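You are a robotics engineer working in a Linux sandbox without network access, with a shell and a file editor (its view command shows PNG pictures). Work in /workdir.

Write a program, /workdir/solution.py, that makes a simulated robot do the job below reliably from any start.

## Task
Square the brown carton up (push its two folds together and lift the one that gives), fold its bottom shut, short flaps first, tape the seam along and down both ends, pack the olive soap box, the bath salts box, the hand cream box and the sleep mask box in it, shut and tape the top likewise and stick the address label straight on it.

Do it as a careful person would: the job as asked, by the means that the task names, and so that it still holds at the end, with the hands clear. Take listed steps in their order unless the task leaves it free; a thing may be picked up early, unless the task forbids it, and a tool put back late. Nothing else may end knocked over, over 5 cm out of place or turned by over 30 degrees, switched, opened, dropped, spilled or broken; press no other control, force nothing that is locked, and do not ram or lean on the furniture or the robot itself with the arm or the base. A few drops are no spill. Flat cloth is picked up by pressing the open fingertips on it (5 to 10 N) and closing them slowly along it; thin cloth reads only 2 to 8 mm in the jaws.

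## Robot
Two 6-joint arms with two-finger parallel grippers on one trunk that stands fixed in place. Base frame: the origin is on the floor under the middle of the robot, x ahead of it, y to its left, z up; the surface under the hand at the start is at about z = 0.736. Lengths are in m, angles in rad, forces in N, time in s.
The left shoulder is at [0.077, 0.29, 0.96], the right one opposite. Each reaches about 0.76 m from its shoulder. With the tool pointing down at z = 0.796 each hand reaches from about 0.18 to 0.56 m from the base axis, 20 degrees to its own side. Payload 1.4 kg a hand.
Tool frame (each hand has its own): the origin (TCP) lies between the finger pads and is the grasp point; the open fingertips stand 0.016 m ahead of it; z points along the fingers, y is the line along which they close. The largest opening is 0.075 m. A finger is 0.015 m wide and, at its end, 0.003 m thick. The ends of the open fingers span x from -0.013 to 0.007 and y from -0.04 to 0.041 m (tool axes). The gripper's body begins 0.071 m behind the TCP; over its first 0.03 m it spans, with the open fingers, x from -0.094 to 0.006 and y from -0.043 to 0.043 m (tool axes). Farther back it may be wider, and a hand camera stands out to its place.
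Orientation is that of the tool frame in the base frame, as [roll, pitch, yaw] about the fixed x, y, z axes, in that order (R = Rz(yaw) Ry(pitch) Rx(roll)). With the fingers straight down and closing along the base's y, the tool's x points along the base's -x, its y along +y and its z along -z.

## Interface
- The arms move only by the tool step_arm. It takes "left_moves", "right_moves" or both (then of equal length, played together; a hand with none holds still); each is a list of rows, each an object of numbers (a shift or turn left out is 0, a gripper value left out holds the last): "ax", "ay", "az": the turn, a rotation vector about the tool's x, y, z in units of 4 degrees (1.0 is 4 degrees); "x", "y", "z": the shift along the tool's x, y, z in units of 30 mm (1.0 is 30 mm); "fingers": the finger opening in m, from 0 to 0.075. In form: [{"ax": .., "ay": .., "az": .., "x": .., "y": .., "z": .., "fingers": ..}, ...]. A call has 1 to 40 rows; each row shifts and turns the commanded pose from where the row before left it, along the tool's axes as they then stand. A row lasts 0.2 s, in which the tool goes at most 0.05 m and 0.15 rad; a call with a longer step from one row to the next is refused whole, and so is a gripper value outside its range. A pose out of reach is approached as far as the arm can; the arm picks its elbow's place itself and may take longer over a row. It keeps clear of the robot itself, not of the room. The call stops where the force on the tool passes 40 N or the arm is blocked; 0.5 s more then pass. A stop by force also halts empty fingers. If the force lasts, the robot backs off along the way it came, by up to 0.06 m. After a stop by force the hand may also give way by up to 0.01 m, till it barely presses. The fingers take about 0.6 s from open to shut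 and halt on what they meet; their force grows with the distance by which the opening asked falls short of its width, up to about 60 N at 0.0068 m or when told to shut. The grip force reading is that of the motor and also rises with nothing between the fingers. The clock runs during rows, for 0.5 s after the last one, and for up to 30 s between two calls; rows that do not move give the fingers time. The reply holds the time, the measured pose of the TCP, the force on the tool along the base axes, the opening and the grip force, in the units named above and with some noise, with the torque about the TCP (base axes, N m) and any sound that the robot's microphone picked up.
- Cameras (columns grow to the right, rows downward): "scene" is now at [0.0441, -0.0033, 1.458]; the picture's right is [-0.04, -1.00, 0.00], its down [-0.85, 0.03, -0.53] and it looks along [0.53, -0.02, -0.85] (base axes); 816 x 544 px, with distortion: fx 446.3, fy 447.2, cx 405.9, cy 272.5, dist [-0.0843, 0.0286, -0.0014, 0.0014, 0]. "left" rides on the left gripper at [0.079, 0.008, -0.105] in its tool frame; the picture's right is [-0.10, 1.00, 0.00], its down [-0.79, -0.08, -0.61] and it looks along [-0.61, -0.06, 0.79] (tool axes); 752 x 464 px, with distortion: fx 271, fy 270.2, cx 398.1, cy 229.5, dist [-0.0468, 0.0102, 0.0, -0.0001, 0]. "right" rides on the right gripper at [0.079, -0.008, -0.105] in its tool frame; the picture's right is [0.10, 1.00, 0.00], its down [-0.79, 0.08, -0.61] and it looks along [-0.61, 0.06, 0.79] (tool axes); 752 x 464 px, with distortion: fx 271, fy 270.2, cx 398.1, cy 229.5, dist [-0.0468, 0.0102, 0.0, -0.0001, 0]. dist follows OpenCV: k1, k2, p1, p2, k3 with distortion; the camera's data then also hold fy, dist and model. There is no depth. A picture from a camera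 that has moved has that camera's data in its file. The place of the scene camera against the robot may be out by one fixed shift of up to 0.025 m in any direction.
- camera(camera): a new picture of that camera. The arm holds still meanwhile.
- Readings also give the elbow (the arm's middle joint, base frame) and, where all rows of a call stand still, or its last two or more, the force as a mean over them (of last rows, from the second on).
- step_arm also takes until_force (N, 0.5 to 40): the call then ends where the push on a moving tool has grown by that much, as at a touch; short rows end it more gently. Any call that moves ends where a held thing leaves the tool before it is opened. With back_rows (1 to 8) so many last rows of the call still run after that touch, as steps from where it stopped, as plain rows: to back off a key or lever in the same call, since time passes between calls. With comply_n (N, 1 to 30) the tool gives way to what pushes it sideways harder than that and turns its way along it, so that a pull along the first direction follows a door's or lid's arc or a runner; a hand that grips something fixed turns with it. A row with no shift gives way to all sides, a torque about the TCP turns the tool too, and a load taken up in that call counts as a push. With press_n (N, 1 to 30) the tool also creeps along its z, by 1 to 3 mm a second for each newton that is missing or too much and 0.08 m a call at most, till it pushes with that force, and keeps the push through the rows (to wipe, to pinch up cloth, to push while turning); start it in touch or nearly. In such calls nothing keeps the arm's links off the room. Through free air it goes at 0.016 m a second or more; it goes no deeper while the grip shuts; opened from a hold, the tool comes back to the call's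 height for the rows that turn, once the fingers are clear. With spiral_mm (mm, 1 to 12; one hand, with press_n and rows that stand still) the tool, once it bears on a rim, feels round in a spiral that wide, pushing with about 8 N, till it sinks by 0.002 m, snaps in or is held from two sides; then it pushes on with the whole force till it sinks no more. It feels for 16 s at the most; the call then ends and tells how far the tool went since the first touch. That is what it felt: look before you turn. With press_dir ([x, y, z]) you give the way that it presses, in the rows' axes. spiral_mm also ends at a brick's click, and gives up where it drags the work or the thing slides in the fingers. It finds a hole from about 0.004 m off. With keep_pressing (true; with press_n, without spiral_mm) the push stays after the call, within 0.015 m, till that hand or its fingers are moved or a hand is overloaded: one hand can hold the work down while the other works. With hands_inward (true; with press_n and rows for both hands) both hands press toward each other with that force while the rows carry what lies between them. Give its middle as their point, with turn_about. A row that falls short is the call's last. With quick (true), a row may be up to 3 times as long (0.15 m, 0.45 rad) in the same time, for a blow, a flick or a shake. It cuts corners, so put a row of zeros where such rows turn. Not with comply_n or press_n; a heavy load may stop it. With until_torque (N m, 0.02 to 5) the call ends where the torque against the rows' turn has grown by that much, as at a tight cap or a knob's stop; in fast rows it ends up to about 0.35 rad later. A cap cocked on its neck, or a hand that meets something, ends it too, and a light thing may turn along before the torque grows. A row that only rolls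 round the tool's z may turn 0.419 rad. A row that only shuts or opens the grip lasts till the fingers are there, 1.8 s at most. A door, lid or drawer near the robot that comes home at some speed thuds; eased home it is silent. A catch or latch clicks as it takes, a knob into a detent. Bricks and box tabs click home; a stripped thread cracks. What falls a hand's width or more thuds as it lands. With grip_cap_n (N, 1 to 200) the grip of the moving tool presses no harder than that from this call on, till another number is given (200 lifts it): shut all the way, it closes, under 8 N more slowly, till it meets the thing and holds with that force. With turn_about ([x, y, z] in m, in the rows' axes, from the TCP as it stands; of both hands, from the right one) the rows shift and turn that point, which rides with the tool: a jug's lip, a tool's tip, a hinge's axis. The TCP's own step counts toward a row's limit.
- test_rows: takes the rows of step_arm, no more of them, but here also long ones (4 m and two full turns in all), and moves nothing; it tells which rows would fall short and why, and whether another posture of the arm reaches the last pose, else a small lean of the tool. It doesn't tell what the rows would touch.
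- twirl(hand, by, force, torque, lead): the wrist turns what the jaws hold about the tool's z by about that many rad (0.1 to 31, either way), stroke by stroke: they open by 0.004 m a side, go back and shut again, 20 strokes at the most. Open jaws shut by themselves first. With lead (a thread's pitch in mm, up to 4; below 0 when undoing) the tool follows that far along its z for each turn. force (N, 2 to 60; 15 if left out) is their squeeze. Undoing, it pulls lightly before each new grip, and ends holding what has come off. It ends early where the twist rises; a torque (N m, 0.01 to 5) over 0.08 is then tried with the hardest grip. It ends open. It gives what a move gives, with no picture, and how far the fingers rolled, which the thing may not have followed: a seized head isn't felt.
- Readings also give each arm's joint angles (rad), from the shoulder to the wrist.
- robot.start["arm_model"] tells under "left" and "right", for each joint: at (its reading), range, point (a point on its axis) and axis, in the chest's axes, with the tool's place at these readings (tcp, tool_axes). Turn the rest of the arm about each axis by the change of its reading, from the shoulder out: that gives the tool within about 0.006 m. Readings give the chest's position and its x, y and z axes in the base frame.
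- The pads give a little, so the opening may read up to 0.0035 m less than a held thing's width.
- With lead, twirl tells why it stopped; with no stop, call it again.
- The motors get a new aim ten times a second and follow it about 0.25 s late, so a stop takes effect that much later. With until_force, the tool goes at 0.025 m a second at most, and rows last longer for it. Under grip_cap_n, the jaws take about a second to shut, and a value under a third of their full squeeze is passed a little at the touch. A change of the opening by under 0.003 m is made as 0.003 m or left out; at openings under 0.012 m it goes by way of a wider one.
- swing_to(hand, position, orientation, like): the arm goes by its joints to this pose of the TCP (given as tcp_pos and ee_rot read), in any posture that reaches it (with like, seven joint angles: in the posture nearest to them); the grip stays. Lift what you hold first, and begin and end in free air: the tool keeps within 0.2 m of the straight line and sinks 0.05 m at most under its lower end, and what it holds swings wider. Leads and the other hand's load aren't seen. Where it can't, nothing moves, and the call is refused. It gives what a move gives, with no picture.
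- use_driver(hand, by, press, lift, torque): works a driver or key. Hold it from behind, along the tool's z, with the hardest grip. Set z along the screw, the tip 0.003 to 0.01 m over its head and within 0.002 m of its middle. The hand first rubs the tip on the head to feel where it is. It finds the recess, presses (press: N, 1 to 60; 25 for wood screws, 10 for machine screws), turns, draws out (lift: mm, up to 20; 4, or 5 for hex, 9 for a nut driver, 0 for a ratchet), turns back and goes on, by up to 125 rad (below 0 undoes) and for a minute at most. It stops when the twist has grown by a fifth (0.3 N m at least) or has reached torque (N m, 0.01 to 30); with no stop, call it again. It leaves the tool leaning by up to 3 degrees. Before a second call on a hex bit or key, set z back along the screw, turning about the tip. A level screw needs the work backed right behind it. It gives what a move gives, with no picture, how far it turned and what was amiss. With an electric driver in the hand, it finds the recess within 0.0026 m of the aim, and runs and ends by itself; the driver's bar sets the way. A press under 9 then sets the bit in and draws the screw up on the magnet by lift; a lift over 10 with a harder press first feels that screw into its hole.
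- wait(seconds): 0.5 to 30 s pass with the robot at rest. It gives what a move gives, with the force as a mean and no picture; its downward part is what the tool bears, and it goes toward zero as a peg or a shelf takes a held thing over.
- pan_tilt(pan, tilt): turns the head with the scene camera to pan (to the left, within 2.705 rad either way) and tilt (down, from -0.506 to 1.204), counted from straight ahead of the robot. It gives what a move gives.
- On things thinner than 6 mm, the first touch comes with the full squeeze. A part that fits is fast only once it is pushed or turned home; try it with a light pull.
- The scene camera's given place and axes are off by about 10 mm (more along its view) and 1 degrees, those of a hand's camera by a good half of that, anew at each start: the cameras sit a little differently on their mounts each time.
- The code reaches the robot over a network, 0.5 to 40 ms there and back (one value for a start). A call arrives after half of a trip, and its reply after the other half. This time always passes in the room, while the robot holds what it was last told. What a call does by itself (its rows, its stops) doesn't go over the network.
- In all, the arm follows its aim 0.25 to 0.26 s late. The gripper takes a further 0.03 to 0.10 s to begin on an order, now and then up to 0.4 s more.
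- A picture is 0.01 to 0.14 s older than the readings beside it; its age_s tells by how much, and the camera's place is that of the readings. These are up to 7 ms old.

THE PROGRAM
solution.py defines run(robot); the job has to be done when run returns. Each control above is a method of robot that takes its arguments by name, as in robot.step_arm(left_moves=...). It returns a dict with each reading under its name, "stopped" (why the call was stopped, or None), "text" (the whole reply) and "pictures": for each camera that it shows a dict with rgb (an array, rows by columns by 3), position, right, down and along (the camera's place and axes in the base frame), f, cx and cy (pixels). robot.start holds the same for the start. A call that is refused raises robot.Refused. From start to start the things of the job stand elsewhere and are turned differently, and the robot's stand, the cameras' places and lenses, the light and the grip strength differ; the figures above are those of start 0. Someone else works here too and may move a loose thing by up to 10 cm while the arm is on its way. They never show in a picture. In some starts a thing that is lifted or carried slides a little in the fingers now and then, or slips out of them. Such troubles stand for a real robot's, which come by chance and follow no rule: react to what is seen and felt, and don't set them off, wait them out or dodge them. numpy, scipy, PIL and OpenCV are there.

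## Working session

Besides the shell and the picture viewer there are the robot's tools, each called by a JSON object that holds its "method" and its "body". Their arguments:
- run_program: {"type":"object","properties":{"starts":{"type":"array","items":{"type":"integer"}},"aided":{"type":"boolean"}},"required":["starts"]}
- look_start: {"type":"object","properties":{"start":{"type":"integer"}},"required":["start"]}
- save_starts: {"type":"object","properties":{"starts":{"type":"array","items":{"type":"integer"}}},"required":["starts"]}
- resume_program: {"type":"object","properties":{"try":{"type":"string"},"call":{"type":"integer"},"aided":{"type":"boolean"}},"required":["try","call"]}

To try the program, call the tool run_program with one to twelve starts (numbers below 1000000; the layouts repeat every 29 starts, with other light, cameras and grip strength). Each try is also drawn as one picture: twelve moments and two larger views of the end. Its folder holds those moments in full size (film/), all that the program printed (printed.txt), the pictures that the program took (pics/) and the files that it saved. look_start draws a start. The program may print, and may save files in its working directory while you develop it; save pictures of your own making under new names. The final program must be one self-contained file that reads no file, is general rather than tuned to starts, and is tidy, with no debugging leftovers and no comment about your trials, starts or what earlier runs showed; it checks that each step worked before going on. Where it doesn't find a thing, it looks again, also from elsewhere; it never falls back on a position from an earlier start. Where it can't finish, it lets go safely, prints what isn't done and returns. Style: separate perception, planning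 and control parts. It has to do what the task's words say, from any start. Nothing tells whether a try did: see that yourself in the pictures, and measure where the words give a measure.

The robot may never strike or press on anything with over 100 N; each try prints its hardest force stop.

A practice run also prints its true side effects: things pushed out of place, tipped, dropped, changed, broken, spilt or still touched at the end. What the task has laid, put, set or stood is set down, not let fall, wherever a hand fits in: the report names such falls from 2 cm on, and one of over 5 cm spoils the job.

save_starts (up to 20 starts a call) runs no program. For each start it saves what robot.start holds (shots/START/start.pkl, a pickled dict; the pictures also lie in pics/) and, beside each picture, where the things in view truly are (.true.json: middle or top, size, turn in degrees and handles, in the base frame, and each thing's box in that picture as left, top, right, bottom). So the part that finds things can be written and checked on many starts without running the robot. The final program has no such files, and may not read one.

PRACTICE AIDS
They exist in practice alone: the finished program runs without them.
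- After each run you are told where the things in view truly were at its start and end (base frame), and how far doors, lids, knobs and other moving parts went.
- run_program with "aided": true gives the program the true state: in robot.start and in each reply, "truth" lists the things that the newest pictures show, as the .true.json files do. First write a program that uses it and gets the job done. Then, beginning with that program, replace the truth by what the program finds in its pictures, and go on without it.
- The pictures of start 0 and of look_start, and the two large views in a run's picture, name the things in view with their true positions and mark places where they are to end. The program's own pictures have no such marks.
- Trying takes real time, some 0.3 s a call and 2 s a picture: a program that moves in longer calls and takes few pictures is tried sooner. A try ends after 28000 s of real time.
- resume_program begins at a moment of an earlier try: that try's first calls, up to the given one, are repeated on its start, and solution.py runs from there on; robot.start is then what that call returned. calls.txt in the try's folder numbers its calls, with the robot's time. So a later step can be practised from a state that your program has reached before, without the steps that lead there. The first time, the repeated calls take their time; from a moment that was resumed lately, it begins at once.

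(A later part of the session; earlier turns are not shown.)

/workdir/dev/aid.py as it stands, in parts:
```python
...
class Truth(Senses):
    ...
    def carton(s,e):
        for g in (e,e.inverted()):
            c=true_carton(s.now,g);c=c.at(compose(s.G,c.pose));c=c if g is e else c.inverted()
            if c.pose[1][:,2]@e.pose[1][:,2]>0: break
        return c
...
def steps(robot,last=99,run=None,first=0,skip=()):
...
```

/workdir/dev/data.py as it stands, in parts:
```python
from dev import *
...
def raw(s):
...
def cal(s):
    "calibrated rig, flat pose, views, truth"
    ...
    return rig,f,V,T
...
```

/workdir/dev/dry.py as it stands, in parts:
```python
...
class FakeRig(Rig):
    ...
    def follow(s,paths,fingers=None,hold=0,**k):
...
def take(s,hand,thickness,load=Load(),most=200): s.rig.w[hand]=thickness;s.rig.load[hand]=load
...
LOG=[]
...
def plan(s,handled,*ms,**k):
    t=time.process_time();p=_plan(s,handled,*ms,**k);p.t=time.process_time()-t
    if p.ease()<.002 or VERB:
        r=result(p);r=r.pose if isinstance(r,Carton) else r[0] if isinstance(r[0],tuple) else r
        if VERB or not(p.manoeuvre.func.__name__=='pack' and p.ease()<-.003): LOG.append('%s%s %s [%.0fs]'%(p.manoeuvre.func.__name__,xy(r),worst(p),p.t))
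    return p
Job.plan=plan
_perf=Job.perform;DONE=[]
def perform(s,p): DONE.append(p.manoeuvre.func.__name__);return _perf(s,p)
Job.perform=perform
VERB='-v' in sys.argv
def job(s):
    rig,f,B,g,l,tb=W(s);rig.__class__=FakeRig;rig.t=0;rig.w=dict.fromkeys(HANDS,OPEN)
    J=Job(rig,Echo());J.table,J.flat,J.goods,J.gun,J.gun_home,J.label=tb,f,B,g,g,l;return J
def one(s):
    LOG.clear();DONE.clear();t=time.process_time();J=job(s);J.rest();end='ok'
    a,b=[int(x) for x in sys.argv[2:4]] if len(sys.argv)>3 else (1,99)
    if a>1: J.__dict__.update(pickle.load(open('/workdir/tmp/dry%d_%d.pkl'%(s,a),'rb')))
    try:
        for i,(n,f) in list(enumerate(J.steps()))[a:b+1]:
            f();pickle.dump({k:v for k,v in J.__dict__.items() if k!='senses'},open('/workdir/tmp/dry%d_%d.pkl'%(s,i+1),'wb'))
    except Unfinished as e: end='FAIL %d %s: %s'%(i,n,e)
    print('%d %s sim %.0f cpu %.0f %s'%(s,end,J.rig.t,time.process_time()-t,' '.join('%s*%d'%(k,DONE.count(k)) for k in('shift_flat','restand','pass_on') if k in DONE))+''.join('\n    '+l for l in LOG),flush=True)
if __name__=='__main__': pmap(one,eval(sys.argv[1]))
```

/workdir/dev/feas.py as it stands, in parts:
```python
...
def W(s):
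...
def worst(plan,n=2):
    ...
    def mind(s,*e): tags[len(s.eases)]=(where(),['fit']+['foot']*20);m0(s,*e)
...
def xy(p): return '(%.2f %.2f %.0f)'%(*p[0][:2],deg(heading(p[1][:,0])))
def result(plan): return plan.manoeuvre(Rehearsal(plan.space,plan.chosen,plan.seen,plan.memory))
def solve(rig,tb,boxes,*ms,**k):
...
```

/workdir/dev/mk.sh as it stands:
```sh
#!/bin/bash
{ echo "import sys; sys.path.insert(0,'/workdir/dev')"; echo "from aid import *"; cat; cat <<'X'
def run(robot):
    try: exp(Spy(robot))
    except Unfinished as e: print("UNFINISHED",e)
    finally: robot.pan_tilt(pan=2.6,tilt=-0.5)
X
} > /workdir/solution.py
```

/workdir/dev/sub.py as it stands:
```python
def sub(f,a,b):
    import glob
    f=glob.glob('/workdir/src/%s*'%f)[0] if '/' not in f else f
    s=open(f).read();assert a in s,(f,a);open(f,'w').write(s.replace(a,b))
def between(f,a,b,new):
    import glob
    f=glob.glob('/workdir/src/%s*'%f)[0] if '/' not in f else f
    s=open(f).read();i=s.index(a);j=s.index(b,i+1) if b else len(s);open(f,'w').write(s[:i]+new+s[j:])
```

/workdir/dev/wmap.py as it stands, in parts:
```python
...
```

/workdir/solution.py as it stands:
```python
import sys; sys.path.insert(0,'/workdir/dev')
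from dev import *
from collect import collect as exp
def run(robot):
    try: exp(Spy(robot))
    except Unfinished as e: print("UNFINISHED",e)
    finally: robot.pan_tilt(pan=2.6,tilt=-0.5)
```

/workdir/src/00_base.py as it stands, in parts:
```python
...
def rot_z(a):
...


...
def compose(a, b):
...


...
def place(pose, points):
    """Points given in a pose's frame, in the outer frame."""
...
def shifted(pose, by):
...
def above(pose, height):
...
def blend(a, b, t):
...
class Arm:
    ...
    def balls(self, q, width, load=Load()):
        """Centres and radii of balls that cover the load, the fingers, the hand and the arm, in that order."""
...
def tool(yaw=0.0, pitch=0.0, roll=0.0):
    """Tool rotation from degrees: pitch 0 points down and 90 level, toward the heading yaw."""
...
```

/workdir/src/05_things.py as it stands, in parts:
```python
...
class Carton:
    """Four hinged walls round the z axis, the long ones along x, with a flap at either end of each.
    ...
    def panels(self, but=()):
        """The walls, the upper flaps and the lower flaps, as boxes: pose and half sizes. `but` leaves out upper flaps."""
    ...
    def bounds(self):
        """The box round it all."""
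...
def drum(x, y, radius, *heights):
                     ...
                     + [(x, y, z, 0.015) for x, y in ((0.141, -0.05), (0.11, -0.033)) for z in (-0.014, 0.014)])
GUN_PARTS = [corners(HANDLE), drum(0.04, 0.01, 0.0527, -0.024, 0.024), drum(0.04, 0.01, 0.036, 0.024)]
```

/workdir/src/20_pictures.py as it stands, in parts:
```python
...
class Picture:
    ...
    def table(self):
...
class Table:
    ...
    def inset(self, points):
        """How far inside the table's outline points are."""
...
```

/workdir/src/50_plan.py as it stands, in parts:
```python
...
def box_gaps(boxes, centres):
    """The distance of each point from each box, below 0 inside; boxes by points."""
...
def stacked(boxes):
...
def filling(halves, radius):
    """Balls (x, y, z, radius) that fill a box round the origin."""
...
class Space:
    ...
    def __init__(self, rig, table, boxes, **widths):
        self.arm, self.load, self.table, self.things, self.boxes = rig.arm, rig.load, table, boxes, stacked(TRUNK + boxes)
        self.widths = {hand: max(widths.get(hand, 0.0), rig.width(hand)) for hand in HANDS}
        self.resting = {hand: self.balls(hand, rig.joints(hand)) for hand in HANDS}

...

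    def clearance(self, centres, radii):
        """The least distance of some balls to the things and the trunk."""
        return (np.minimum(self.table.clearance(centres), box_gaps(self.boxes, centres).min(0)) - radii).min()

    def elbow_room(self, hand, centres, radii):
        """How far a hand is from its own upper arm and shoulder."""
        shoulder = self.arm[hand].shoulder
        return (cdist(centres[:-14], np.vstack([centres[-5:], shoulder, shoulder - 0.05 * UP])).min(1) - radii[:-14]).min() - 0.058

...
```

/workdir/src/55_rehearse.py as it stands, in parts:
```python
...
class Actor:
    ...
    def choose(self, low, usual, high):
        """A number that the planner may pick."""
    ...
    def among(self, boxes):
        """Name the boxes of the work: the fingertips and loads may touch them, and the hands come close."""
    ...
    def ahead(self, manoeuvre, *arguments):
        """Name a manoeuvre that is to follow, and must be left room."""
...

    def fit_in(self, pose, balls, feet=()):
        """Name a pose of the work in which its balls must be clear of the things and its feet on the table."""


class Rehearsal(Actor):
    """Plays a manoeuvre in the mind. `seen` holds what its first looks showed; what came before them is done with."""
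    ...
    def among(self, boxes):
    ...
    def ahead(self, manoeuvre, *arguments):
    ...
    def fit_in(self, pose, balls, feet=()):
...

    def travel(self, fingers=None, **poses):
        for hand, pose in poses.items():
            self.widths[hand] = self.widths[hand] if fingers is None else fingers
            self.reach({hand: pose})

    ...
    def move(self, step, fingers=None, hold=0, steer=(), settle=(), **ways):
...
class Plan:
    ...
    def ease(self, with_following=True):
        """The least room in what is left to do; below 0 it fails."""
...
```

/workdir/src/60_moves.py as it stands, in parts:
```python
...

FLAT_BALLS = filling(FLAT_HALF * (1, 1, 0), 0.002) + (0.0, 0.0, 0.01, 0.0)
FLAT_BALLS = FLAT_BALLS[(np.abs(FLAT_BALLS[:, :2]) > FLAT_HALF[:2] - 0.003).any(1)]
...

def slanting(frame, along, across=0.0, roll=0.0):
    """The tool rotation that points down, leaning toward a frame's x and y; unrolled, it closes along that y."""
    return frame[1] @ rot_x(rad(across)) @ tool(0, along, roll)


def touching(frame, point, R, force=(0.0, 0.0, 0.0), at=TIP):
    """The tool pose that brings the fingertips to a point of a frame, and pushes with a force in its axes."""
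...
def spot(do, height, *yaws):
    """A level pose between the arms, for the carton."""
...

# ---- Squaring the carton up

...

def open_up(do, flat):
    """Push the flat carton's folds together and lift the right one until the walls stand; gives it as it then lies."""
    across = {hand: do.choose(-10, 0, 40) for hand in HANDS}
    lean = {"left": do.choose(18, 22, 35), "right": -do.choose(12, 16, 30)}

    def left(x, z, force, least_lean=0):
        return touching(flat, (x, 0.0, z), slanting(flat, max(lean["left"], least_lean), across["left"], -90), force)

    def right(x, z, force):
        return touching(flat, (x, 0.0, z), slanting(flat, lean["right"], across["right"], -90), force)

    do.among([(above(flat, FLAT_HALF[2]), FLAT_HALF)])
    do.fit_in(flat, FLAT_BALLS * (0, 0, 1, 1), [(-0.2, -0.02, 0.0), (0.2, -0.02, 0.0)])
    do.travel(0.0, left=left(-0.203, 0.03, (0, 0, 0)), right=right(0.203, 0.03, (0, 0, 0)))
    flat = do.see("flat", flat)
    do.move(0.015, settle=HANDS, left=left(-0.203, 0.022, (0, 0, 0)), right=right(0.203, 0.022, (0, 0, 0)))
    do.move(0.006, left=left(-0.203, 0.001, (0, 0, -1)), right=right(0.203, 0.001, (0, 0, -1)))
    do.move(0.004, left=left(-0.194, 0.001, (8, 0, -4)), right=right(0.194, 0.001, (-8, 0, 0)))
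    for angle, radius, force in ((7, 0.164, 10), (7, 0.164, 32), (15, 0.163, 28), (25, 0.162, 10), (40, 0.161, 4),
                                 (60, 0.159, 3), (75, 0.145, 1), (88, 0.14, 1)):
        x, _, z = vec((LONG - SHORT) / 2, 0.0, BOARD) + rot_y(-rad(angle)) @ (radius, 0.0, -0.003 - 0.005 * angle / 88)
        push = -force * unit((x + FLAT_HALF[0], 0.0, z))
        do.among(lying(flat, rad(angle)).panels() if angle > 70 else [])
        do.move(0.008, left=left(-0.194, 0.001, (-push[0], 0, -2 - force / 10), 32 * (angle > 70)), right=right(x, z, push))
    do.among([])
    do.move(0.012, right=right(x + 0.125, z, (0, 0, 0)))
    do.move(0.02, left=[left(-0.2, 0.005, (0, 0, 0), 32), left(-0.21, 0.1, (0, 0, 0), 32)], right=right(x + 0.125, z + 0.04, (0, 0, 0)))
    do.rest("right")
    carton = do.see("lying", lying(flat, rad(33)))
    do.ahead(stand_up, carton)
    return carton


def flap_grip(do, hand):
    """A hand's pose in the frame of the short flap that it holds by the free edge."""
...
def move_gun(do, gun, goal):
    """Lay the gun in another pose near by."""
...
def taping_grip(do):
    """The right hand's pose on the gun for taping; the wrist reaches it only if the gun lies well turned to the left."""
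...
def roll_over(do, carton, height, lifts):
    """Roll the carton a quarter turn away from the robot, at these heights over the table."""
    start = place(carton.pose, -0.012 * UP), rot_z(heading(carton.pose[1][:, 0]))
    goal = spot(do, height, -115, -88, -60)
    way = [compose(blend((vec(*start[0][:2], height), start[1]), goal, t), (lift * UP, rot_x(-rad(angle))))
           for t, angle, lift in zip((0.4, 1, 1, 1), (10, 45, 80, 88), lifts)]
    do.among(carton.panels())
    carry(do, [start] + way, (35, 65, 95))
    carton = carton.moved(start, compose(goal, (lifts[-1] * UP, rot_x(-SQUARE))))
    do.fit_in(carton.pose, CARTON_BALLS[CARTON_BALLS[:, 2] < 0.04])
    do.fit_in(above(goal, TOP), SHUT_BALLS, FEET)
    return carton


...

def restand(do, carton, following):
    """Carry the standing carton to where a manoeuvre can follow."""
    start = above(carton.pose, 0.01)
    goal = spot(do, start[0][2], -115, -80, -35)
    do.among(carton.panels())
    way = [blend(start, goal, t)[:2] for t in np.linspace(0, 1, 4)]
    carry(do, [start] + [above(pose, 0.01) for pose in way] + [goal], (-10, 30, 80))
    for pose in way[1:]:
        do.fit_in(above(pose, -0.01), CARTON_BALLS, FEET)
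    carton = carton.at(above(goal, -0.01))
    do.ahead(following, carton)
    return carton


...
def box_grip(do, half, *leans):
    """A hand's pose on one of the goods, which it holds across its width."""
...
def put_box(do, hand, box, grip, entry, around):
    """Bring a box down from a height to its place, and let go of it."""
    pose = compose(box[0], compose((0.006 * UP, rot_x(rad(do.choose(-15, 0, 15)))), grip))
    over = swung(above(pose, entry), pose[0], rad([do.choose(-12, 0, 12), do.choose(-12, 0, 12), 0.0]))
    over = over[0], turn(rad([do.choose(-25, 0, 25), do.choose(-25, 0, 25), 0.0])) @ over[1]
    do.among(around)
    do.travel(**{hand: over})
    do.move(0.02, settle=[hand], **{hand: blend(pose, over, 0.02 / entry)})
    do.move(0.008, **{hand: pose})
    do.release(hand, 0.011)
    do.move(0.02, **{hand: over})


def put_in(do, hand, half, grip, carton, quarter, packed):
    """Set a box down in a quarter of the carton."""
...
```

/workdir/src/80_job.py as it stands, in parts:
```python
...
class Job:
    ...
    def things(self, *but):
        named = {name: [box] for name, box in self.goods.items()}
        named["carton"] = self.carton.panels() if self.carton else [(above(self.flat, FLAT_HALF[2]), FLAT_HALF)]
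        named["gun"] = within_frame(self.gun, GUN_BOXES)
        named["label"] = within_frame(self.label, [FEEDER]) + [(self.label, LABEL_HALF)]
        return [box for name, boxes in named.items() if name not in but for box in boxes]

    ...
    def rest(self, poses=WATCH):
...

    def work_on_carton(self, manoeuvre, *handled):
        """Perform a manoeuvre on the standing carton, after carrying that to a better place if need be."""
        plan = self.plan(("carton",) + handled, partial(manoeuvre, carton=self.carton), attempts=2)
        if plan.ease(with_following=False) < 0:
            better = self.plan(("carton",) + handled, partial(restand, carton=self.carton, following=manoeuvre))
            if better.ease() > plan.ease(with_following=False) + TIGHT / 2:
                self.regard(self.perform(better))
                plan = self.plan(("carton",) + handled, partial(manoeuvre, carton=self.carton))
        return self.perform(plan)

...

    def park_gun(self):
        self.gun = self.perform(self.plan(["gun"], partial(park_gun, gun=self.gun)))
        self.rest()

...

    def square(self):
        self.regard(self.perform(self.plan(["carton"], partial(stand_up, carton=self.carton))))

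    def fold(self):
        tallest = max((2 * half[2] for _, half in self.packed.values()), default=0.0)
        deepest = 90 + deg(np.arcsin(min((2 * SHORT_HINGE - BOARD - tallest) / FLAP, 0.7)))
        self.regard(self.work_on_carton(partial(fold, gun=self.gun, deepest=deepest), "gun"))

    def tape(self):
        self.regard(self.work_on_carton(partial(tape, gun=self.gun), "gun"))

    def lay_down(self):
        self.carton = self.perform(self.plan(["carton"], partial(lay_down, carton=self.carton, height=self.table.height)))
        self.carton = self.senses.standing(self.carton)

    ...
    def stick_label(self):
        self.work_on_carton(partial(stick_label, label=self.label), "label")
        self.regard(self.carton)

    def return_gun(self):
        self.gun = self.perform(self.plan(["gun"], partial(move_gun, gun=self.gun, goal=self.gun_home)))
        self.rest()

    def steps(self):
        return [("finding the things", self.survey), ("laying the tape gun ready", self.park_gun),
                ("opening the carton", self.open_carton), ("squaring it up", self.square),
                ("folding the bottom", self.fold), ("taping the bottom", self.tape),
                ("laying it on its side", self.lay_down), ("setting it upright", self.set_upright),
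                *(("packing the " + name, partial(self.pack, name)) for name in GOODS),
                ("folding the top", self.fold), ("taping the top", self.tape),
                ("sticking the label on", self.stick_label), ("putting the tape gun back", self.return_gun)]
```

```bash
cd /workdir && cat > /tmp/e.py <<'E'
import sys;sys.path.insert(0,'/workdir/dev')
from sub import *
sub('50','''        self.widths = {hand: max''','''        self.columns = stacked(TRUNK + [(pose, half + UP) for pose, half in boxes])
        self.widths = {hand: max''')
between('50','    def clearance(self','    def elbow_room','''    def clearance(self, centres, radii, sideways=False):
        """The least distance of some balls to the things and the trunk."""
        return (np.minimum(self.table.clearance(centres), box_gaps(self.columns if sideways else self.boxes, centres).min(0)) - radii).min()

''')
between('55','    def fit_in(self, pose, balls, feet=()):\n        self.mind','    def travel(','''    def fit_in(self, pose, balls, feet=()):
        self.mind(self.space.clearance(place(pose, balls[:, :3]), balls[:, 3], sideways=len(feet) > 0),
                  *self.space.table.inset(place(pose, np.reshape(feet, (-1, 3)))))

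''')
between('60','FLAT_BALLS =','def slanting','''FLAT_BALLS = filling(FLAT_HALF + 0.002, 0.025) + (0.0, 0.0, 0.01, 0.0)
CARTON_BALLS, HANGING_BALLS = filling((0.122, 0.092, 0.0), 0.03), filling((0.15, 0.085, LONG_HINGE + FLAP), 0.03)
FEET = CORNERS[::2] * (0.1, 0.07, 0.0)


''')
between('60','# ---- Squaring the carton up','def open_up','''def slide(do, box, way, sense=None):
    """Slide the carton through some poses under two fingertips on its top. Its box is given as pose and top corner."""
    pose, (length, width, height) = box
    points = {hand: vec(-SIDE[hand] * do.choose(0.2, 0.65, 0.85) * length, do.choose(-0.7, 0.0, 0.7) * width, height) for hand in HANDS}
    R = {hand: tool(do.choose(-110, -15 - 45 * SIDE[hand], 80), do.choose(0, 20, 50), do.choose(-90, 0, 90)) for hand in HANDS}

    def tips(pose, lift, force):
        return {hand: touching(pose, points[hand] + lift * UP, R[hand], -force * UP) for hand in HANDS}

    do.among([box])
    do.travel(0.0, **tips(pose, 0.025, 0))
    pose = do.see(sense, pose) if sense else pose
    for where in [(pose, 0, 0), (pose, 0, 5)] + [(pose, 0, 5) for pose in way] + [(way[-1], 0, 0), (way[-1], 0.03, 0)]:
        do.among([(where[0], box[1])])
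        do.move(0.012, **tips(*where))


# ---- Squaring the carton up

def shift_flat(do, flat):
    """Slide the flat carton to where it can be opened."""
    goal = spot(do, flat[0][2], -120, -90, -60)
    bulge = vec(do.choose(-0.1, 0.0, 0.1), do.choose(-0.1, 0.0, 0.1), 0.0)
    way = [shifted(blend(flat, goal, t)[:2], 4 * t * (1 - t) * bulge) for t in np.linspace(0, 1, 6)[1:]]
    for pose in way:
        do.fit_in(pose, FLAT_BALLS, FEET * 0.6)
    slide(do, (flat, FLAT_HALF * (1, 1, 1.6)), way, "flat")
    do.ahead(open_up, goal)
    return goal


''')
sub('60','''    do.ahead(stand_up, carton)
''','''    do.ahead(lift_and_shear, carton, {hand: flap_grip(do, hand) for hand in HANDS})
''')
sub('60','FLAT_BALLS * (0, 0, 1, 1), [','np.zeros((1, 4)), [')
between('60','def park_gun','def tape(','''def clear_gun(do, gun, flat):
    """Lay the gun farther from the flat carton's right fold."""
    goal = gun[0] + (do.choose(-0.1, 0.0, 0.1), do.choose(-0.15, -0.06, 0.0), 0.0), rot_z(rad(do.choose(-30, 0, 30))) @ gun[1]
    beside_fold = compose(flat, (vec(FLAT_HALF[0], 0.04, 0.0), np.eye(3))), vec(0.06, 0.06, 1.0)
    do.fit_in(goal, GUN_BALLS, GUN_FEET)
    do.mind((box_gaps(stacked([beside_fold]), place(goal, GUN_BALLS[:, :3])) - GUN_BALLS[:, 3]).min())
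    return move_gun(do, gun, goal)


def turn_gun(do, gun):
    """Lay the gun so that it can be taken for taping."""
    goal = vec(do.choose(0.35, 0.47, 0.62), do.choose(-0.7, -0.53, -0.42), gun[0][2]), rot_z(rad(do.choose(10, 40, 80)))
    do.fit_in(goal, GUN_BALLS, GUN_FEET)
    move_gun(do, gun, goal)
    do.ahead(take_gun, goal, taping_grip(do))
    return goal


''')
sub('05','GUN_PARTS =','GUN_FEET = drum(0.03, 0.0, 0.05, 0.0)[::4]\nGUN_PARTS =')
sub('60','''    do.fit_in(carton.pose, CARTON_BALLS[CARTON_BALLS[:, 2] < 0.04])
    do.fit_in(above(goal, TOP), SHUT_BALLS, FEET)
''','''    do.fit_in(above(goal, 0.03), CARTON_BALLS, FEET)
    do.fit_in((place(carton.pose, -0.045 * UP), goal[1]), CARTON_BALLS, [(0.0, 0.05, 0.0)])
''')
sub('60','''def restand(do, carton, following):
    """Carry the standing carton''','''def shift_shut(do, carton, following):
    """Slide the carton, whose upper end is shut, to where a manoeuvre can follow."""
    goal = spot(do, carton.pose[0][2], -115, -80, -35)
    way = [blend(carton.pose, goal, t)[:2] for t in (1 / 3, 2 / 3, 1)]
    for pose in way:
        do.fit_in(pose, CARTON_BALLS, FEET)
    slide(do, (carton.pose, vec(END, SHORT / 2 + BOARD, TOP)), way)
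    do.ahead(following, carton.at(goal))
    return carton.at(goal)


def shift_open(do, carton, following):
    """Carry the open carton''')
sub('55','''        self.mind(self.space.clearance(place(pose, balls[:, :3]), balls[:, 3], sideways=len(feet) > 0),''','''        pose = above(pose, self.space.table.height + 0.02 - pose[0][2]) if len(feet) else pose
        self.mind(self.space.clearance(place(pose, balls[:, :3]), balls[:, 3], sideways=len(feet) > 0),''')
sub('60',' 0.025) + (0.0, 0.0, 0.01, 0.0)',' 0.025)')
sub('80','self.carton.panels() if self.carton else [(above(self.flat, FLAT_HALF[2]), FLAT_HALF)]','[self.carton.bounds() if self.carton else (above(self.flat, FLAT_HALF[2]), FLAT_HALF)]')
sub('80','def work_on_carton(self, manoeuvre, *handled):','def work_on_carton(self, manoeuvre, shift, *handled):')
sub('80','after carrying that','after shifting that')
sub('80','partial(restand,','partial(shift,')
sub('80','deepest=deepest), "gun")','deepest=deepest), shift_open, "gun")');sub('80','gun=self.gun), "gun")','gun=self.gun), shift_open, "gun")');sub('80','label=self.label), "label")','label=self.label), shift_shut, "label")')
sub('80','self.perform(self.plan(["carton"], partial(lay_down, carton=self.carton, height=self.table.height)))','self.work_on_carton(partial(lay_down, height=self.table.height), shift_shut)')
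between('80','    def park_gun','    def square','''    def move_gun(self, manoeuvre, **details):
        self.gun = self.perform(self.plan(["gun"], partial(manoeuvre, gun=self.gun, **details)))
        self.rest()
        self.gun = self.senses.gun(self.gun)

    def open_carton(self):
        plan = self.plan(["carton"], partial(open_up, flat=self.flat), attempts=1)
        for attempt in range(4):
            if plan.ease() > TIGHT / 2 * (attempt < 2):
                break
            if attempt == 0:
                self.move_gun(clear_gun, flat=self.flat)
            else:
                self.flat = self.perform(self.plan(["carton"], partial(shift_flat, flat=self.flat)))
                self.rest()
                self.flat = self.senses.flat(self.flat)
            plan = self.plan(["carton"], partial(open_up, flat=self.flat), attempts=1 + (attempt > 0))
        self.carton = self.perform(plan)

''')
between('80','    def return_gun','    def steps','''    def return_gun(self):
        self.move_gun(move_gun, goal=self.gun_home)

''')
sub('80',''' ("laying the tape gun ready", self.park_gun),
                ("opening the carton", self.open_carton), ("squaring it up", self.square),
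                ("folding''',''' ("opening the carton", self.open_carton), ("squaring it up", self.square),
                ("laying the tape gun ready", partial(self.move_gun, turn_gun)), ("folding''')
sub('60','do.choose(-15, 0, 15)))), grip))','do.choose(-24, 0, 24)))), grip))')
sub('/workdir/dev/dry.py',"('shift_flat','restand','pass_on')","('clear_gun','shift_flat','shift_open','shift_shut','pass_on')")
between('/workdir/dev/dry.py',"    if p.ease()<.002","VERB='","""    return p
Job.plan=plan
_perf=Job.perform;DONE=[]
def perform(s,p):
    if p.ease()<.001 or VERB:
        r=result(p);r=r.pose if isinstance(r,Carton) else r[0] if isinstance(r[0],tuple) else r
        LOG.append('%s%s %s [%.0fs]'%(p.manoeuvre.func.__name__,xy(r),worst(p),p.t))
    DONE.append(p.manoeuvre.func.__name__);return _perf(s,p)
Job.perform=perform
""")
E
python3 /tmp/e.py
cat > tmp/f2.py <<'E'
import sys; sys.path.insert(0,'/workdir/dev')
from feas import *
rig,f,B,g,l,tb=W(14)
def m(do,q,half):
    c=Carton(spot(do,f[0][2]+TOP,-115,-80,-50));do.take('right',2*half[1]);put_in(do,'right',half,box_grip(do,half,-30,-18,10),c,q,[]);m.do=do;return c
for half in (vec(.04,.025,.016),vec(.033,.015,.012)):
  for q in QUARTERS:
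    p=solve(rig,tb,[],partial(m,q=q,half=half));c=result(p);print(q,xy(c.pose),p.txt,np.round(list(p.chosen.values()),1)[3:])
    W_=stacked(c.panels());o=[]
    for e,b,_ in p.memory.values():
        G=box_gaps(W_,b[0])-b[1];G[:,:20]+=.004;i=np.unravel_index(G.argmin(),G.shape);o.append((round(G.min()*1000),int(i[0]),int(i[1])))
    print('    ',sorted(set(o))[:6])
E
python3 tmp/f2.py; time python3 dev/dry.py "range(29)" 1 6
```

```text
(-1, 1) (0.48 -0.09 -80) 4 put_box:462 r.work [1s] [-0.4  0.6  0.4  0.1 10.6  2.2 -0.6 -0.3  4. ]
     [(-4, 2, 7), (-4, 6, 7), (-3, 7, 35), (-2, 7, 34), (2, 6, 7), (3, 6, 9)]
(1, 1) (0.44 -0.10 -69) -3 put_box:460 r.work, -2 put_box:461 r.work [1s] [ 0.   5.6  0.3  0.9 -0.2  1.1  2.1  6.9 -5.4]
     [(-11, 6, 19), (-10, 2, 19), (-10, 6, 19), (-9, 6, 29), (-8, 6, 29), (-6, 6, 14)]
(-1, -1) (0.45 -0.09 -75) -5 put_box:461 r.work, -5 put_box:460 r.work [1s] [-0.6 -8.2  0.4  0.2  4.3  2.4 -0.6  0.4  5.5]
     [(-13, 0, 19), (-13, 4, 19), (-12, 4, 19), (-9, 4, 29), (-7, 4, 14), (2, 4, 13)]
(1, -1) (0.42 -0.11 -75) 4 put_box:463 r.work, 4 put_box:462 r.work [0s] [-0.6  6.6  0.4  0.1  9.4 -0.4 -0.2  4.7  1.4]
     [(-4, 0, 7), (-4, 4, 7), (-3, 5, 34), (-2, 5, 33), (1, 4, 7), (4, 4, 7)]
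(-1, 1) (0.45 -0.10 -79) 5 put_box:461 r.work [0s] [-0.4  2.4  0.4  0.3  8.6 -0.6 -0.7 -5.7  1.4]
     [(-3, 7, 35), (-2, 7, 34), (7, 6, 7), (9, 6, 7), (13, 6, 7), (19, 6, 7)]
(1, 1) (0.51 -0.26 -62) 3 put_box:460 r.work, 4 put_box:461 r.work [0s] [ -0.4  -0.4   0.5   0.6 -11.6 -11.3  -7.5 -24.6 -18.9]
     [(-5, 5, 35), (-4, 5, 35), (3, 6, 19), (6, 6, 19), (8, 6, 19), (9, 6, 19)]
(-1, -1) (0.42 -0.16 -80) 11 put_box:462 r.work [0s] [  0.  -18.7   0.3   0.2  -5.5  -0.1   0.8  -0.1   0.5]
     [(3, 0, 19), (4, 4, 19), (4, 6, 40), (5, 4, 19), (10, 4, 19), (21, 4, 16)]
(1, -1) (0.42 -0.17 -78) 11 put_box:462 r.work [0s] [  0.  -18.7   0.3   0.2   5.2  -0.5   1.1  -0.5  -0.4]
     [(3, 0, 9), (3, 5, 36), (4, 4, 9), (4, 7, 40), (5, 4, 9), (10, 4, 9)]
0 ok sim 273 cpu 10 
1 ok sim 284 cpu 12 clear_gun*1
2 ok sim 295 cpu 30 shift_shut*1
    turn_gun(0.47 -0.53 40) -2 take_gun:255 r.reach, 0 take_gun:258 r.reach [1s]
3 FAIL 4 folding the bottom: the arms have no room for it sim 113 cpu 36 
    stand_up(0.48 -0.17 -92) -0 stand_and_lock:146 fit, 0 stand_and_lock:156 r.J4 [13s]
    fold(0.50 -0.10 -51) -13 tape:317 r.things, -11 fold:242 fit [6s]
5 ok sim 291 cpu 20 shift_shut*1
6 ok sim 271 cpu 14 
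4 ok sim 330 cpu 45 clear_gun*1 shift_flat*2
    shift_flat(0.48 -0.24 -97) -12 open_up:87 l.things, -11 open_up:90 l.things [11s]
7 ok sim 272 cpu 14 
8 ok sim 286 cpu 15 clear_gun*1
9 FAIL 1 opening the carton: the arms have no room for it sim 20 cpu 14 clear_gun*1 shift_flat*1
    shift_flat(0.39 -0.31 -95) -5 shift_flat:58 fit, -4 open_up:87 l.things [12s]
10 ok sim 326 cpu 27 clear_gun*1 shift_flat*1 shift_shut*1
11 ok sim 292 cpu 17 shift_shut*1
13 ok sim 303 cpu 13 clear_gun*1 shift_flat*1
12 ok sim 308 cpu 17 clear_gun*1 shift_shut*1
14 ok sim 271 cpu 11 
15 ok sim 293 cpu 15 shift_shut*1
16 ok sim 292 cpu 20 shift_shut*1
17 ok sim 290 cpu 38 clear_gun*1
    stand_up(0.41 -0.16 -93) -2 stand_and_lock:146 fit, 4 fold_flaps:226 l.J4 [11s]
    lay_down(0.43 -0.22 -104) -3 roll_over:388 fit, -2 roll_over:387 fit [3s]
18 ok sim 309 cpu 24 clear_gun*1 shift_flat*1
19 ok sim 274 cpu 12 
20 ok sim 304 cpu 17 clear_gun*1 shift_flat*1
21 ok sim 275 cpu 11 
22 ok sim 283 cpu 14 clear_gun*1
23 ok sim 286 cpu 11 clear_gun*1
25 ok sim 287 cpu 13 clear_gun*1
24 ok sim 306 cpu 15 clear_gun*1 shift_flat*1
26 ok sim 271 cpu 14 
27 ok sim 308 cpu 21 clear_gun*1 shift_flat*1
28 ok sim 287 cpu 14 clear_gun*1
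real	4m33.542s
user	8m56.651s
sys	0m0.657s
```

```bash
cd /workdir
dev/mk.sh <<'E'
def exp(robot): steps(robot,7)
E
python3 -c "import solution"
```

```text
(no output)
```

{"method": "run_program", "body": {"starts": [14,0,2,24], "aided": true}}

```text
start 14: the program ran to its end; ended at 391 s after 248 calls; force stops 0; side effects: none; picture: runs/062_start14/film.png
truly, at the start (base frame, m): brown carton middle [0.415, -0.135, 0.743], turned -92.0 degrees; olive soap box middle [0.365, 0.076, 0.757], turned 79.0 degrees; brown carton inside top [0.371, -0.133, 0.824], turned -92.0 degrees; bath salts box middle [0.437, 0.221, 0.763], turned 77.0 degrees; hand cream box middle [0.474, 0.082, 0.757], turned 60.0 degrees; sleep mask box middle [0.337, 0.208, 0.755], turned 159.0 degrees; address label middle [0.608, 0.067, 0.816], turned -90.0 degrees; brown carton left bottom flap middle [0.329, -0.101, 0.749], turned to 0.0 degrees (shut 90.0, open 0.0); brown carton front bottom flap middle [0.324, -0.131, 0.743], turned to 0.0 degrees (shut 90.0, open 0.0); brown carton left wall middle [0.416, -0.104, 0.749], turned to 2.0 degrees (shut 90.0, open 0.0); brown carton back bottom flap middle [0.318, -0.291, 0.752], turned to 0.0 degrees (shut 90.0, open 0.0); brown carton back wall middle [0.409, -0.294, 0.752], turned to 178.0 degrees (shut 90.0, open 0.0); brown carton left top flap middle [0.504, -0.108, 0.749], turned to 0.0 degrees (shut 90.0, open 0.0); twine spool middle [0.407, 0.32, 0.786], turned -87.0 degrees; brown carton front top flap middle [0.507, -0.138, 0.743], turned to 0.0 degrees (shut 90.0, open 0.0); brown carton back top flap middle [0.5, -0.298, 0.752], turned to 0.0 degrees (shut 90.0, open 0.0)
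truly, at the end (base frame, m): brown carton middle [0.353, -0.223, 0.872], turned -51.0 degrees; olive soap box middle [0.365, 0.076, 0.757], turned 79.0 degrees; bath salts box middle [0.437, 0.221, 0.763], turned 77.0 degrees; hand cream box middle [0.474, 0.082, 0.757], turned 60.0 degrees; sleep mask box middle [0.337, 0.208, 0.755], turned 159.0 degrees; address label middle [0.608, 0.067, 0.816], turned -90.0 degrees; brown carton left wall middle [0.35, -0.087, 0.872], turned to 87.6 degrees (shut 90.0, open 0.0); brown carton left top flap middle [0.349, -0.087, 0.785], turned to -0.5 degrees (shut 90.0, open 0.0); brown carton back bottom flap middle [0.453, -0.152, 0.923], turned to 90.3 degrees (shut 90.0, open 0.0); brown carton front bottom flap middle [0.385, -0.198, 0.923], turned to 90.3 degrees (shut 90.0, open 0.0); brown carton back wall middle [0.485, -0.126, 0.872], turned to 92.4 degrees (shut 90.0, open 0.0); brown carton front top flap middle [0.354, -0.223, 0.781], turned to 0.5 degrees (shut 90.0, open 0.0); brown carton right bottom flap middle [0.465, -0.229, 0.919], turned to 90.0 degrees (shut 90.0, open 0.0); brown carton right wall middle [0.489, -0.262, 0.872], turned to 87.6 degrees (shut 90.0, open 0.0); brown carton right top flap middle [0.489, -0.262, 0.785], turned to 0.6 degrees (shut 90.0, open 0.0); label feeder middle [0.634, 0.067, 0.778], turned -90.0 degrees
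truly, parts that move: brown carton left bottom flap turns from 90 (shut) to 0 (open) degrees: 0 at the start, -38.6 to 131.6 on the way, 90 at the end; brown carton front bottom flap turns from 90 (shut) to 0 (open) degrees: 0 at the start, -1.8 to 90.3 on the way, 90.3 at the end; brown carton left wall turns from 90 (shut) to 0 (open) degrees: 2 at the start, 2 to 130.7 on the way, 87.6 at the end; brown carton back bottom flap turns from 90 (shut) to 0 (open) degrees: 0 at the start, -1.4 to 90.3 on the way, 90.3 at the end; brown carton back wall turns from 90 (shut) to 0 (open) degrees: 178 at the start, 49.3 to 178 on the way, 92.4 at the end; brown carton left top flap turns from 90 (shut) to 0 (open) degrees: 0 at the start, -0.5 to 0 on the way, -0.5 at the end; brown carton front top flap turns from 90 (shut) to 0 (open) degrees: 0 at the start, -1.4 to 1.6 on the way, 0.5 at the end; brown carton back top flap turns from 90 (shut) to 0 (open) degrees: 0 at the start, -0.4 to 1.7 on the way, 0.4 at the end
== step 1 at call 54 t 103 cpu 15
> open_up (0.41 -0.20 -92) 
#61 flat d[0 0 0] r[0 0 0]
#80 lying d[5 -9 0] r[0 0 0] th25 up[0 0 0 0] lo[0 0 0 0]
== step 2 at call 80 t 136 cpu 16
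> stand_up (0.41 -0.13 -91) 
#91 hanging d[-5 -4 -6] r[-6 4 3] th56 up[0 0 0 -18] lo[1 0 0 0]
#110 standing d[1 0 0] r[0 0 0] th90 up[0 -14 0 -33] lo[0 1 0 0]
#125 standing d[-7 3 0] r[0 0 0] th87 up[0 50 0 48] lo[0 1 0 0]
== step 3 at call 125 t 206 cpu 19
> turn_gun (0.47 -0.53 40) 
#129 gun d[0 0 0] r[0 0 0]
#141 gun d[3 -5 0] r[0 0 1]
== step 4 at call 141 t 222 cpu 19
> fold (0.42 -0.18 -53) 
#150 standing d[0 1 0] r[0 0 0] th87 up[-1 79 -1 73] lo[0 1 0 0]
#163 standing d[1 2 0] r[0 0 0] th88 up[42 85 -1 88] lo[0 1 0 0]
#179 standing d[-1 -3 0] r[0 0 -1] th88 up[39 89 43 89] lo[0 1 0 0]
== step 5 at call 179 t 288 cpu 23
> tape (0.42 -0.18 -53) 
#183 gun d[0 0 0] r[0 0 0]
#194 gun_grip d[4 -2 4] r[0 2 0]
#202 standing d[0 0 0] r[0 0 0] th88 up[90 90 90 90] lo[0 1 0 0]
  #206 heard: rip
  #207 heard: rip
  #211 heard: rip
  #212 heard: rip
  #217 heard: rip, rip
  #218 heard: rip, rip
  #219 heard: rip
  #221 heard: rip
  #222 heard: rip
  #225 heard: rip
  #227 heard: rip
  #228 heard: snap
#242 standing d[0 2 0] r[0 0 2] th88 up[90 90 90 90] lo[0 1 0 0]
== step 6 at call 242 t 383 cpu 25
> lay_down (0.41 -0.15 -92) 
  #243 left hand out of reach, approached as far as the arm can: row 13 (row 13: the arm would meet the robot's body; short by 0.007 m and 0.052 rad)
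UNFINISHED an arm was stopped: out of reach

start 0: the program ran to its end; ended at 143 s after 87 calls; force stops 0; side effects: supply carton left bottom is still touched; picture: runs/062_start0/film.png
truly, at the start (base frame, m): brown carton middle [0.432, -0.17, 0.738], turned -104.0 degrees; olive soap box middle [0.35, 0.076, 0.752], turned 108.0 degrees; brown carton inside top [0.389, -0.159, 0.82], turned -104.0 degrees; bath salts box middle [0.347, 0.195, 0.757], turned -50.0 degrees; hand cream box middle [0.48, 0.068, 0.752], turned -93.0 degrees; sleep mask box middle [0.474, 0.229, 0.75], turned -176.0 degrees; address label middle [0.607, 0.041, 0.811], turned -107.0 degrees; brown carton left bottom flap middle [0.355, -0.119, 0.745], turned to 0.0 degrees (shut 90.0, open 0.0); brown carton front bottom flap middle [0.343, -0.148, 0.738], turned to 0.0 degrees (shut 90.0, open 0.0); brown carton left wall middle [0.439, -0.14, 0.745], turned to 2.0 degrees (shut 90.0, open 0.0); brown carton back bottom flap middle [0.305, -0.303, 0.747], turned to 0.0 degrees (shut 90.0, open 0.0); brown carton back wall middle [0.394, -0.325, 0.747], turned to 178.0 degrees (shut 90.0, open 0.0); brown carton left top flap middle [0.524, -0.161, 0.745], turned to 0.0 degrees (shut 90.0, open 0.0); brown carton front top flap middle [0.521, -0.192, 0.738], turned to 0.0 degrees (shut 90.0, open 0.0); brown carton back top flap middle [0.482, -0.347, 0.747], turned to 0.0 degrees (shut 90.0, open 0.0); twine spool middle [0.457, 0.327, 0.778], turned -95.0 degrees
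truly, at the end (base frame, m): olive soap box middle [0.35, 0.076, 0.752], turned 108.0 degrees; brown carton inside top [0.397, -0.137, 0.82], turned -104.0 degrees; bath salts box middle [0.347, 0.195, 0.757], turned -50.0 degrees; hand cream box middle [0.48, 0.068, 0.752], turned -93.0 degrees; sleep mask box middle [0.474, 0.229, 0.75], turned -176.0 degrees; brown carton front bottom flap middle [0.352, -0.125, 0.738], turned to -0.0 degrees (shut 90.0, open 0.0); brown carton left bottom flap middle [0.363, -0.097, 0.744], turned to 0.4 degrees (shut 90.0, open 0.0); brown carton left wall middle [0.448, -0.119, 0.745], turned to 2.0 degrees (shut 90.0, open 0.0); brown carton back bottom flap middle [0.312, -0.28, 0.747], turned to 0.2 degrees (shut 90.0, open 0.0); brown carton right bottom flap middle [0.308, -0.31, 0.741], turned to 0.1 degrees (shut 90.0, open 0.0); brown carton back wall middle [0.401, -0.303, 0.747], turned to 178.0 degrees (shut 90.0, open 0.0); brown carton left top flap middle [0.533, -0.141, 0.744], turned to 0.3 degrees (shut 90.0, open 0.0); brown carton front top flap middle [0.529, -0.171, 0.738], turned to 0.0 degrees (shut 90.0, open 0.0); brown carton right wall middle [0.393, -0.332, 0.741], turned to 2.0 degrees (shut 90.0, open 0.0); brown carton back top flap middle [0.489, -0.326, 0.747], turned to 0.2 degrees (shut 90.0, open 0.0); brown carton right top flap middle [0.478, -0.354, 0.741], turned to 0.1 degrees (shut 90.0, open 0.0)
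truly, parts that move: brown carton left bottom flap turns from 90 (shut) to 0 (open) degrees: 0 at the start, 0 to 0.4 on the way, 0.4 at the end; brown carton front bottom flap turns from 90 (shut) to 0 (open) degrees: 0 at the start, 0 to 0.4 on the way, -0 at the end; brown carton left wall turns from 90 (shut) to 0 (open) degrees: 2 at the start, 2 to 2 on the way, 2 at the end; brown carton back bottom flap turns from 90 (shut) to 0 (open) degrees: 0 at the start, 0 to 0.2 on the way, 0.2 at the end; brown carton back wall turns from 90 (shut) to 0 (open) degrees: 178 at the start, 178 to 178 on the way, 178 at the end; brown carton left top flap turns from 90 (shut) to 0 (open) degrees: 0 at the start, 0 to 0.3 on the way, 0.3 at the end; brown carton front top flap turns from 90 (shut) to 0 (open) degrees: 0 at the start, 0 to 0 on the way, 0 at the end; brown carton back top flap turns from 90 (shut) to 0 (open) degrees: 0 at the start, 0 to 0.2 on the way, 0.2 at the end
== step 1 at call 54 t 99 cpu 15
> open_up (0.42 -0.24 -104) 
#61 flat d[0 0 0] r[0 0 0]
#80 lying d[-8 -41 -5] r[0 -1 0] th2 up[0 0 0 0] lo[0 0 0 0]
== step 2 at call 80 t 132 cpu 16
> stand_up (0.40 -0.14 -91) 
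  #82 left hand out of reach, approached as far as the arm can: row 1 (row 1: the arm would meet the robot's body; short by 0.041 m and 0.14 rad)
UNFINISHED an arm was stopped: out of reach

start 2: the program ran to its end; ended at 122 s after 74 calls; force stops 0; side effects: none; picture: runs/062_start2/film.png
truly, at the start (base frame, m): brown carton middle [0.534, -0.117, 0.742], turned -97.0 degrees; olive soap box middle [0.438, 0.153, 0.756], turned 140.0 degrees; brown carton inside top [0.489, -0.112, 0.824], turned -97.0 degrees; bath salts box middle [0.462, 0.265, 0.761], turned -42.0 degrees; hand cream box middle [0.529, 0.102, 0.756], turned -77.0 degrees; sleep mask box middle [0.625, 0.31, 0.754], turned -54.0 degrees; address label middle [0.644, 0.173, 0.816], turned -111.0 degrees; brown carton left bottom flap middle [0.451, -0.077, 0.749], turned to 0.0 degrees (shut 90.0, open 0.0); brown carton front bottom flap middle [0.443, -0.106, 0.742], turned to 0.0 degrees (shut 90.0, open 0.0); twine spool middle [0.523, 0.396, 0.783], turned -86.0 degrees; brown carton back bottom flap middle [0.423, -0.265, 0.752], turned to 0.0 degrees (shut 90.0, open 0.0); brown carton left wall middle [0.537, -0.087, 0.749], turned to 2.0 degrees (shut 90.0, open 0.0); brown carton right bottom flap middle [0.423, -0.295, 0.745], turned to -0.0 degrees (shut 90.0, open 0.0); label feeder middle [0.668, 0.164, 0.778], turned -111.0 degrees; brown carton back wall middle [0.514, -0.276, 0.752], turned to 178.0 degrees (shut 90.0, open 0.0); brown carton left top flap middle [0.624, -0.098, 0.749], turned to 0.0 degrees (shut 90.0, open 0.0)
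truly, at the end (base frame, m): brown carton middle [0.533, -0.123, 0.742], turned -97.0 degrees; brown carton inside top [0.489, -0.118, 0.824], turned -97.0 degrees; hand cream box middle [0.529, 0.102, 0.756], turned -77.0 degrees; address label middle [0.644, 0.173, 0.816], turned -111.0 degrees; brown carton right wall middle [0.511, -0.312, 0.745], turned to 2.0 degrees (shut 90.0, open 0.0); brown carton left wall middle [0.536, -0.093, 0.749], turned to 2.0 degrees (shut 90.0, open 0.0); brown carton back wall middle [0.515, -0.281, 0.752], turned to 178.0 degrees (shut 90.0, open 0.0); brown carton right bottom flap middle [0.424, -0.301, 0.745], turned to 0.0 degrees (shut 90.0, open 0.0); brown carton right top flap middle [0.598, -0.321, 0.745], turned to 0.1 degrees (shut 90.0, open 0.0); brown carton left bottom flap middle [0.449, -0.083, 0.749], turned to 0.1 degrees (shut 90.0, open 0.0); brown carton left top flap middle [0.623, -0.103, 0.749], turned to 0.0 degrees (shut 90.0, open 0.0); brown carton back bottom flap middle [0.424, -0.271, 0.752], turned to 0.1 degrees (shut 90.0, open 0.0); brown carton back top flap middle [0.605, -0.292, 0.752], turned to 0.1 degrees (shut 90.0, open 0.0); brown carton front bottom flap middle [0.442, -0.112, 0.742], turned to 0.0 degrees (shut 90.0, open 0.0); label feeder middle [0.668, 0.164, 0.778], turned -111.0 degrees; red tape gun middle [0.7, -0.447, 0.769], turned 23.0 degrees
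truly, parts that move: brown carton left bottom flap turns from 90 (shut) to 0 (open) degrees: 0 at the start, 0 to 0.1 on the way, 0.1 at the end; brown carton front bottom flap turns from 90 (shut) to 0 (open) degrees: 0 at the start, 0 to 0 on the way, 0 at the end; brown carton back bottom flap turns from 90 (shut) to 0 (open) degrees: 0 at the start, 0 to 0.1 on the way, 0.1 at the end; brown carton left wall turns from 90 (shut) to 0 (open) degrees: 2 at the start, 2 to 2 on the way, 2 at the end; brown carton right bottom flap turns from 90 (shut) to 0 (open) degrees: -0 at the start, -0 to -0 on the way, 0 at the end; brown carton back wall turns from 90 (shut) to 0 (open) degrees: 178 at the start, 178 to 178 on the way, 178 at the end; brown carton left top flap turns from 90 (shut) to 0 (open) degrees: 0 at the start, 0 to 0 on the way, 0 at the end; brown carton front top flap turns from 90 (shut) to 0 (open) degrees: 0 at the start, 0 to 0.1 on the way, 0.1 at the end
== step 1 at call 54 t 101 cpu 14
> open_up (0.53 -0.19 -97) 
#61 flat d[0 0 0] r[0 0 0]
  #68 stops so far: 1 | stopped in row 8 (right hand): the arm was blocked (hand on something outside); the commanded pose is now the measured one
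  #69 stops so far: 1
  #70 stops so far: 1
UNFINISHED an arm was stopped: stopped in row 8 (right hand): the arm was blocked (hand on something outside); the commanded pose is now the measured one

start 24: the program ran to its end; ended at 163 s after 112 calls; force stops 0; side effects: none; picture: runs/062_start24/film.png
truly, at the start (base frame, m): brown carton middle [0.478, -0.053, 0.74], turned -90.0 degrees; olive soap box middle [0.36, 0.19, 0.752], turned -108.0 degrees; brown carton inside top [0.433, -0.053, 0.821], turned -90.0 degrees; bath salts box middle [0.41, 0.337, 0.757], turned -178.0 degrees; hand cream box middle [0.483, 0.135, 0.752], turned -180.0 degrees; sleep mask box middle [0.51, 0.289, 0.75], turned -109.0 degrees; address label middle [0.593, 0.156, 0.813], turned -90.0 degrees; brown carton left bottom flap middle [0.39, -0.023, 0.746], turned to 0.0 degrees (shut 90.0, open 0.0); brown carton front bottom flap middle [0.386, -0.053, 0.74], turned to 0.0 degrees (shut 90.0, open 0.0); brown carton left wall middle [0.478, -0.023, 0.746], turned to 2.0 degrees (shut 90.0, open 0.0); brown carton back bottom flap middle [0.386, -0.213, 0.749], turned to 0.0 degrees (shut 90.0, open 0.0); twine spool middle [0.459, 0.407, 0.784], turned -90.0 degrees; brown carton right bottom flap middle [0.39, -0.243, 0.743], turned to -0.0 degrees (shut 90.0, open 0.0); brown carton back wall middle [0.477, -0.213, 0.749], turned to 178.0 degrees (shut 90.0, open 0.0); brown carton left top flap middle [0.565, -0.024, 0.746], turned to 0.0 degrees (shut 90.0, open 0.0); brown carton front top flap middle [0.569, -0.054, 0.74], turned to 0.0 degrees (shut 90.0, open 0.0)
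truly, at the end (base frame, m): brown carton middle [0.436, -0.068, 0.74], turned -90.0 degrees; olive soap box middle [0.36, 0.19, 0.752], turned -108.0 degrees; brown carton inside top [0.391, -0.068, 0.821], turned -90.0 degrees; hand cream box middle [0.483, 0.135, 0.752], turned -180.0 degrees; address label middle [0.593, 0.156, 0.813], turned -90.0 degrees; brown carton right wall middle [0.435, -0.258, 0.743], turned to 2.0 degrees (shut 90.0, open 0.0); brown carton left wall middle [0.436, -0.038, 0.746], turned to 2.0 degrees (shut 90.0, open 0.0); brown carton back wall middle [0.435, -0.228, 0.749], turned to 178.0 degrees (shut 90.0, open 0.0); brown carton right bottom flap middle [0.347, -0.257, 0.743], turned to 0.3 degrees (shut 90.0, open 0.0); brown carton left bottom flap middle [0.348, -0.037, 0.746], turned to 0.0 degrees (shut 90.0, open 0.0); brown carton left top flap middle [0.523, -0.038, 0.746], turned to 0.1 degrees (shut 90.0, open 0.0); brown carton back bottom flap middle [0.344, -0.227, 0.749], turned to 0.0 degrees (shut 90.0, open 0.0); brown carton back top flap middle [0.526, -0.228, 0.749], turned to 0.1 degrees (shut 90.0, open 0.0); brown carton front bottom flap middle [0.344, -0.067, 0.74], turned to 0.1 degrees (shut 90.0, open 0.0); red tape gun middle [0.508, -0.495, 0.767], turned 5.0 degrees; label feeder middle [0.619, 0.156, 0.775], turned -90.0 degrees
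truly, parts that move: brown carton left bottom flap turns from 90 (shut) to 0 (open) degrees: 0 at the start, 0 to 0 on the way, 0 at the end; brown carton front bottom flap turns from 90 (shut) to 0 (open) degrees: 0 at the start, 0 to 0.1 on the way, 0.1 at the end; brown carton left wall turns from 90 (shut) to 0 (open) degrees: 2 at the start, 2 to 2 on the way, 2 at the end; brown carton back bottom flap turns from 90 (shut) to 0 (open) degrees: 0 at the start, 0 to 0 on the way, 0 at the end; brown carton right bottom flap turns from 90 (shut) to 0 (open) degrees: -0 at the start, -0 to 0.3 on the way, 0.3 at the end; brown carton back wall turns from 90 (shut) to 0 (open) degrees: 178 at the start, 178 to 178 on the way, 178 at the end; brown carton left top flap turns from 90 (shut) to 0 (open) degrees: 0 at the start, 0 to 0.1 on the way, 0.1 at the end; brown carton front top flap turns from 90 (shut) to 0 (open) degrees: 0 at the start, 0 to 0 on the way, 0 at the end
/workdir/dev/dev.py:65: UserWarning: Optimal rotation is not uniquely or poorly defined for the given sets of vectors.
  R=Rotation.align_vectors(B-B.mean(0),A-A.mean(0))[0].as_matrix();P=(B.mean(0)-R@A.mean(0),R)
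== step 1 at call 54 t 102 cpu 14
> clear_gun (0.50 -0.51 4) 
#60 gun d[0 2 0] r[0 0 0]
#71 gun d[7 2 0] r[0 0 0]
> shift_flat (0.41 -0.16 -92) 
#78 flat d[0 0 0] r[0 0 0]
#92 flat d[-4 18 0] r[0 0 0]
> open_up (0.43 -0.14 -92) 
#99 flat d[0 0 0] r[0 0 0]
  #106 stops so far: 1 | stopped in row 8 (right hand): the arm was blocked; the commanded pose is now the measured one
  #107 stops so far: 1
  #108 stops so far: 1
UNFINISHED an arm was stopped: stopped in row 8 (right hand): the arm was blocked; the commanded pose is now the measured one
```

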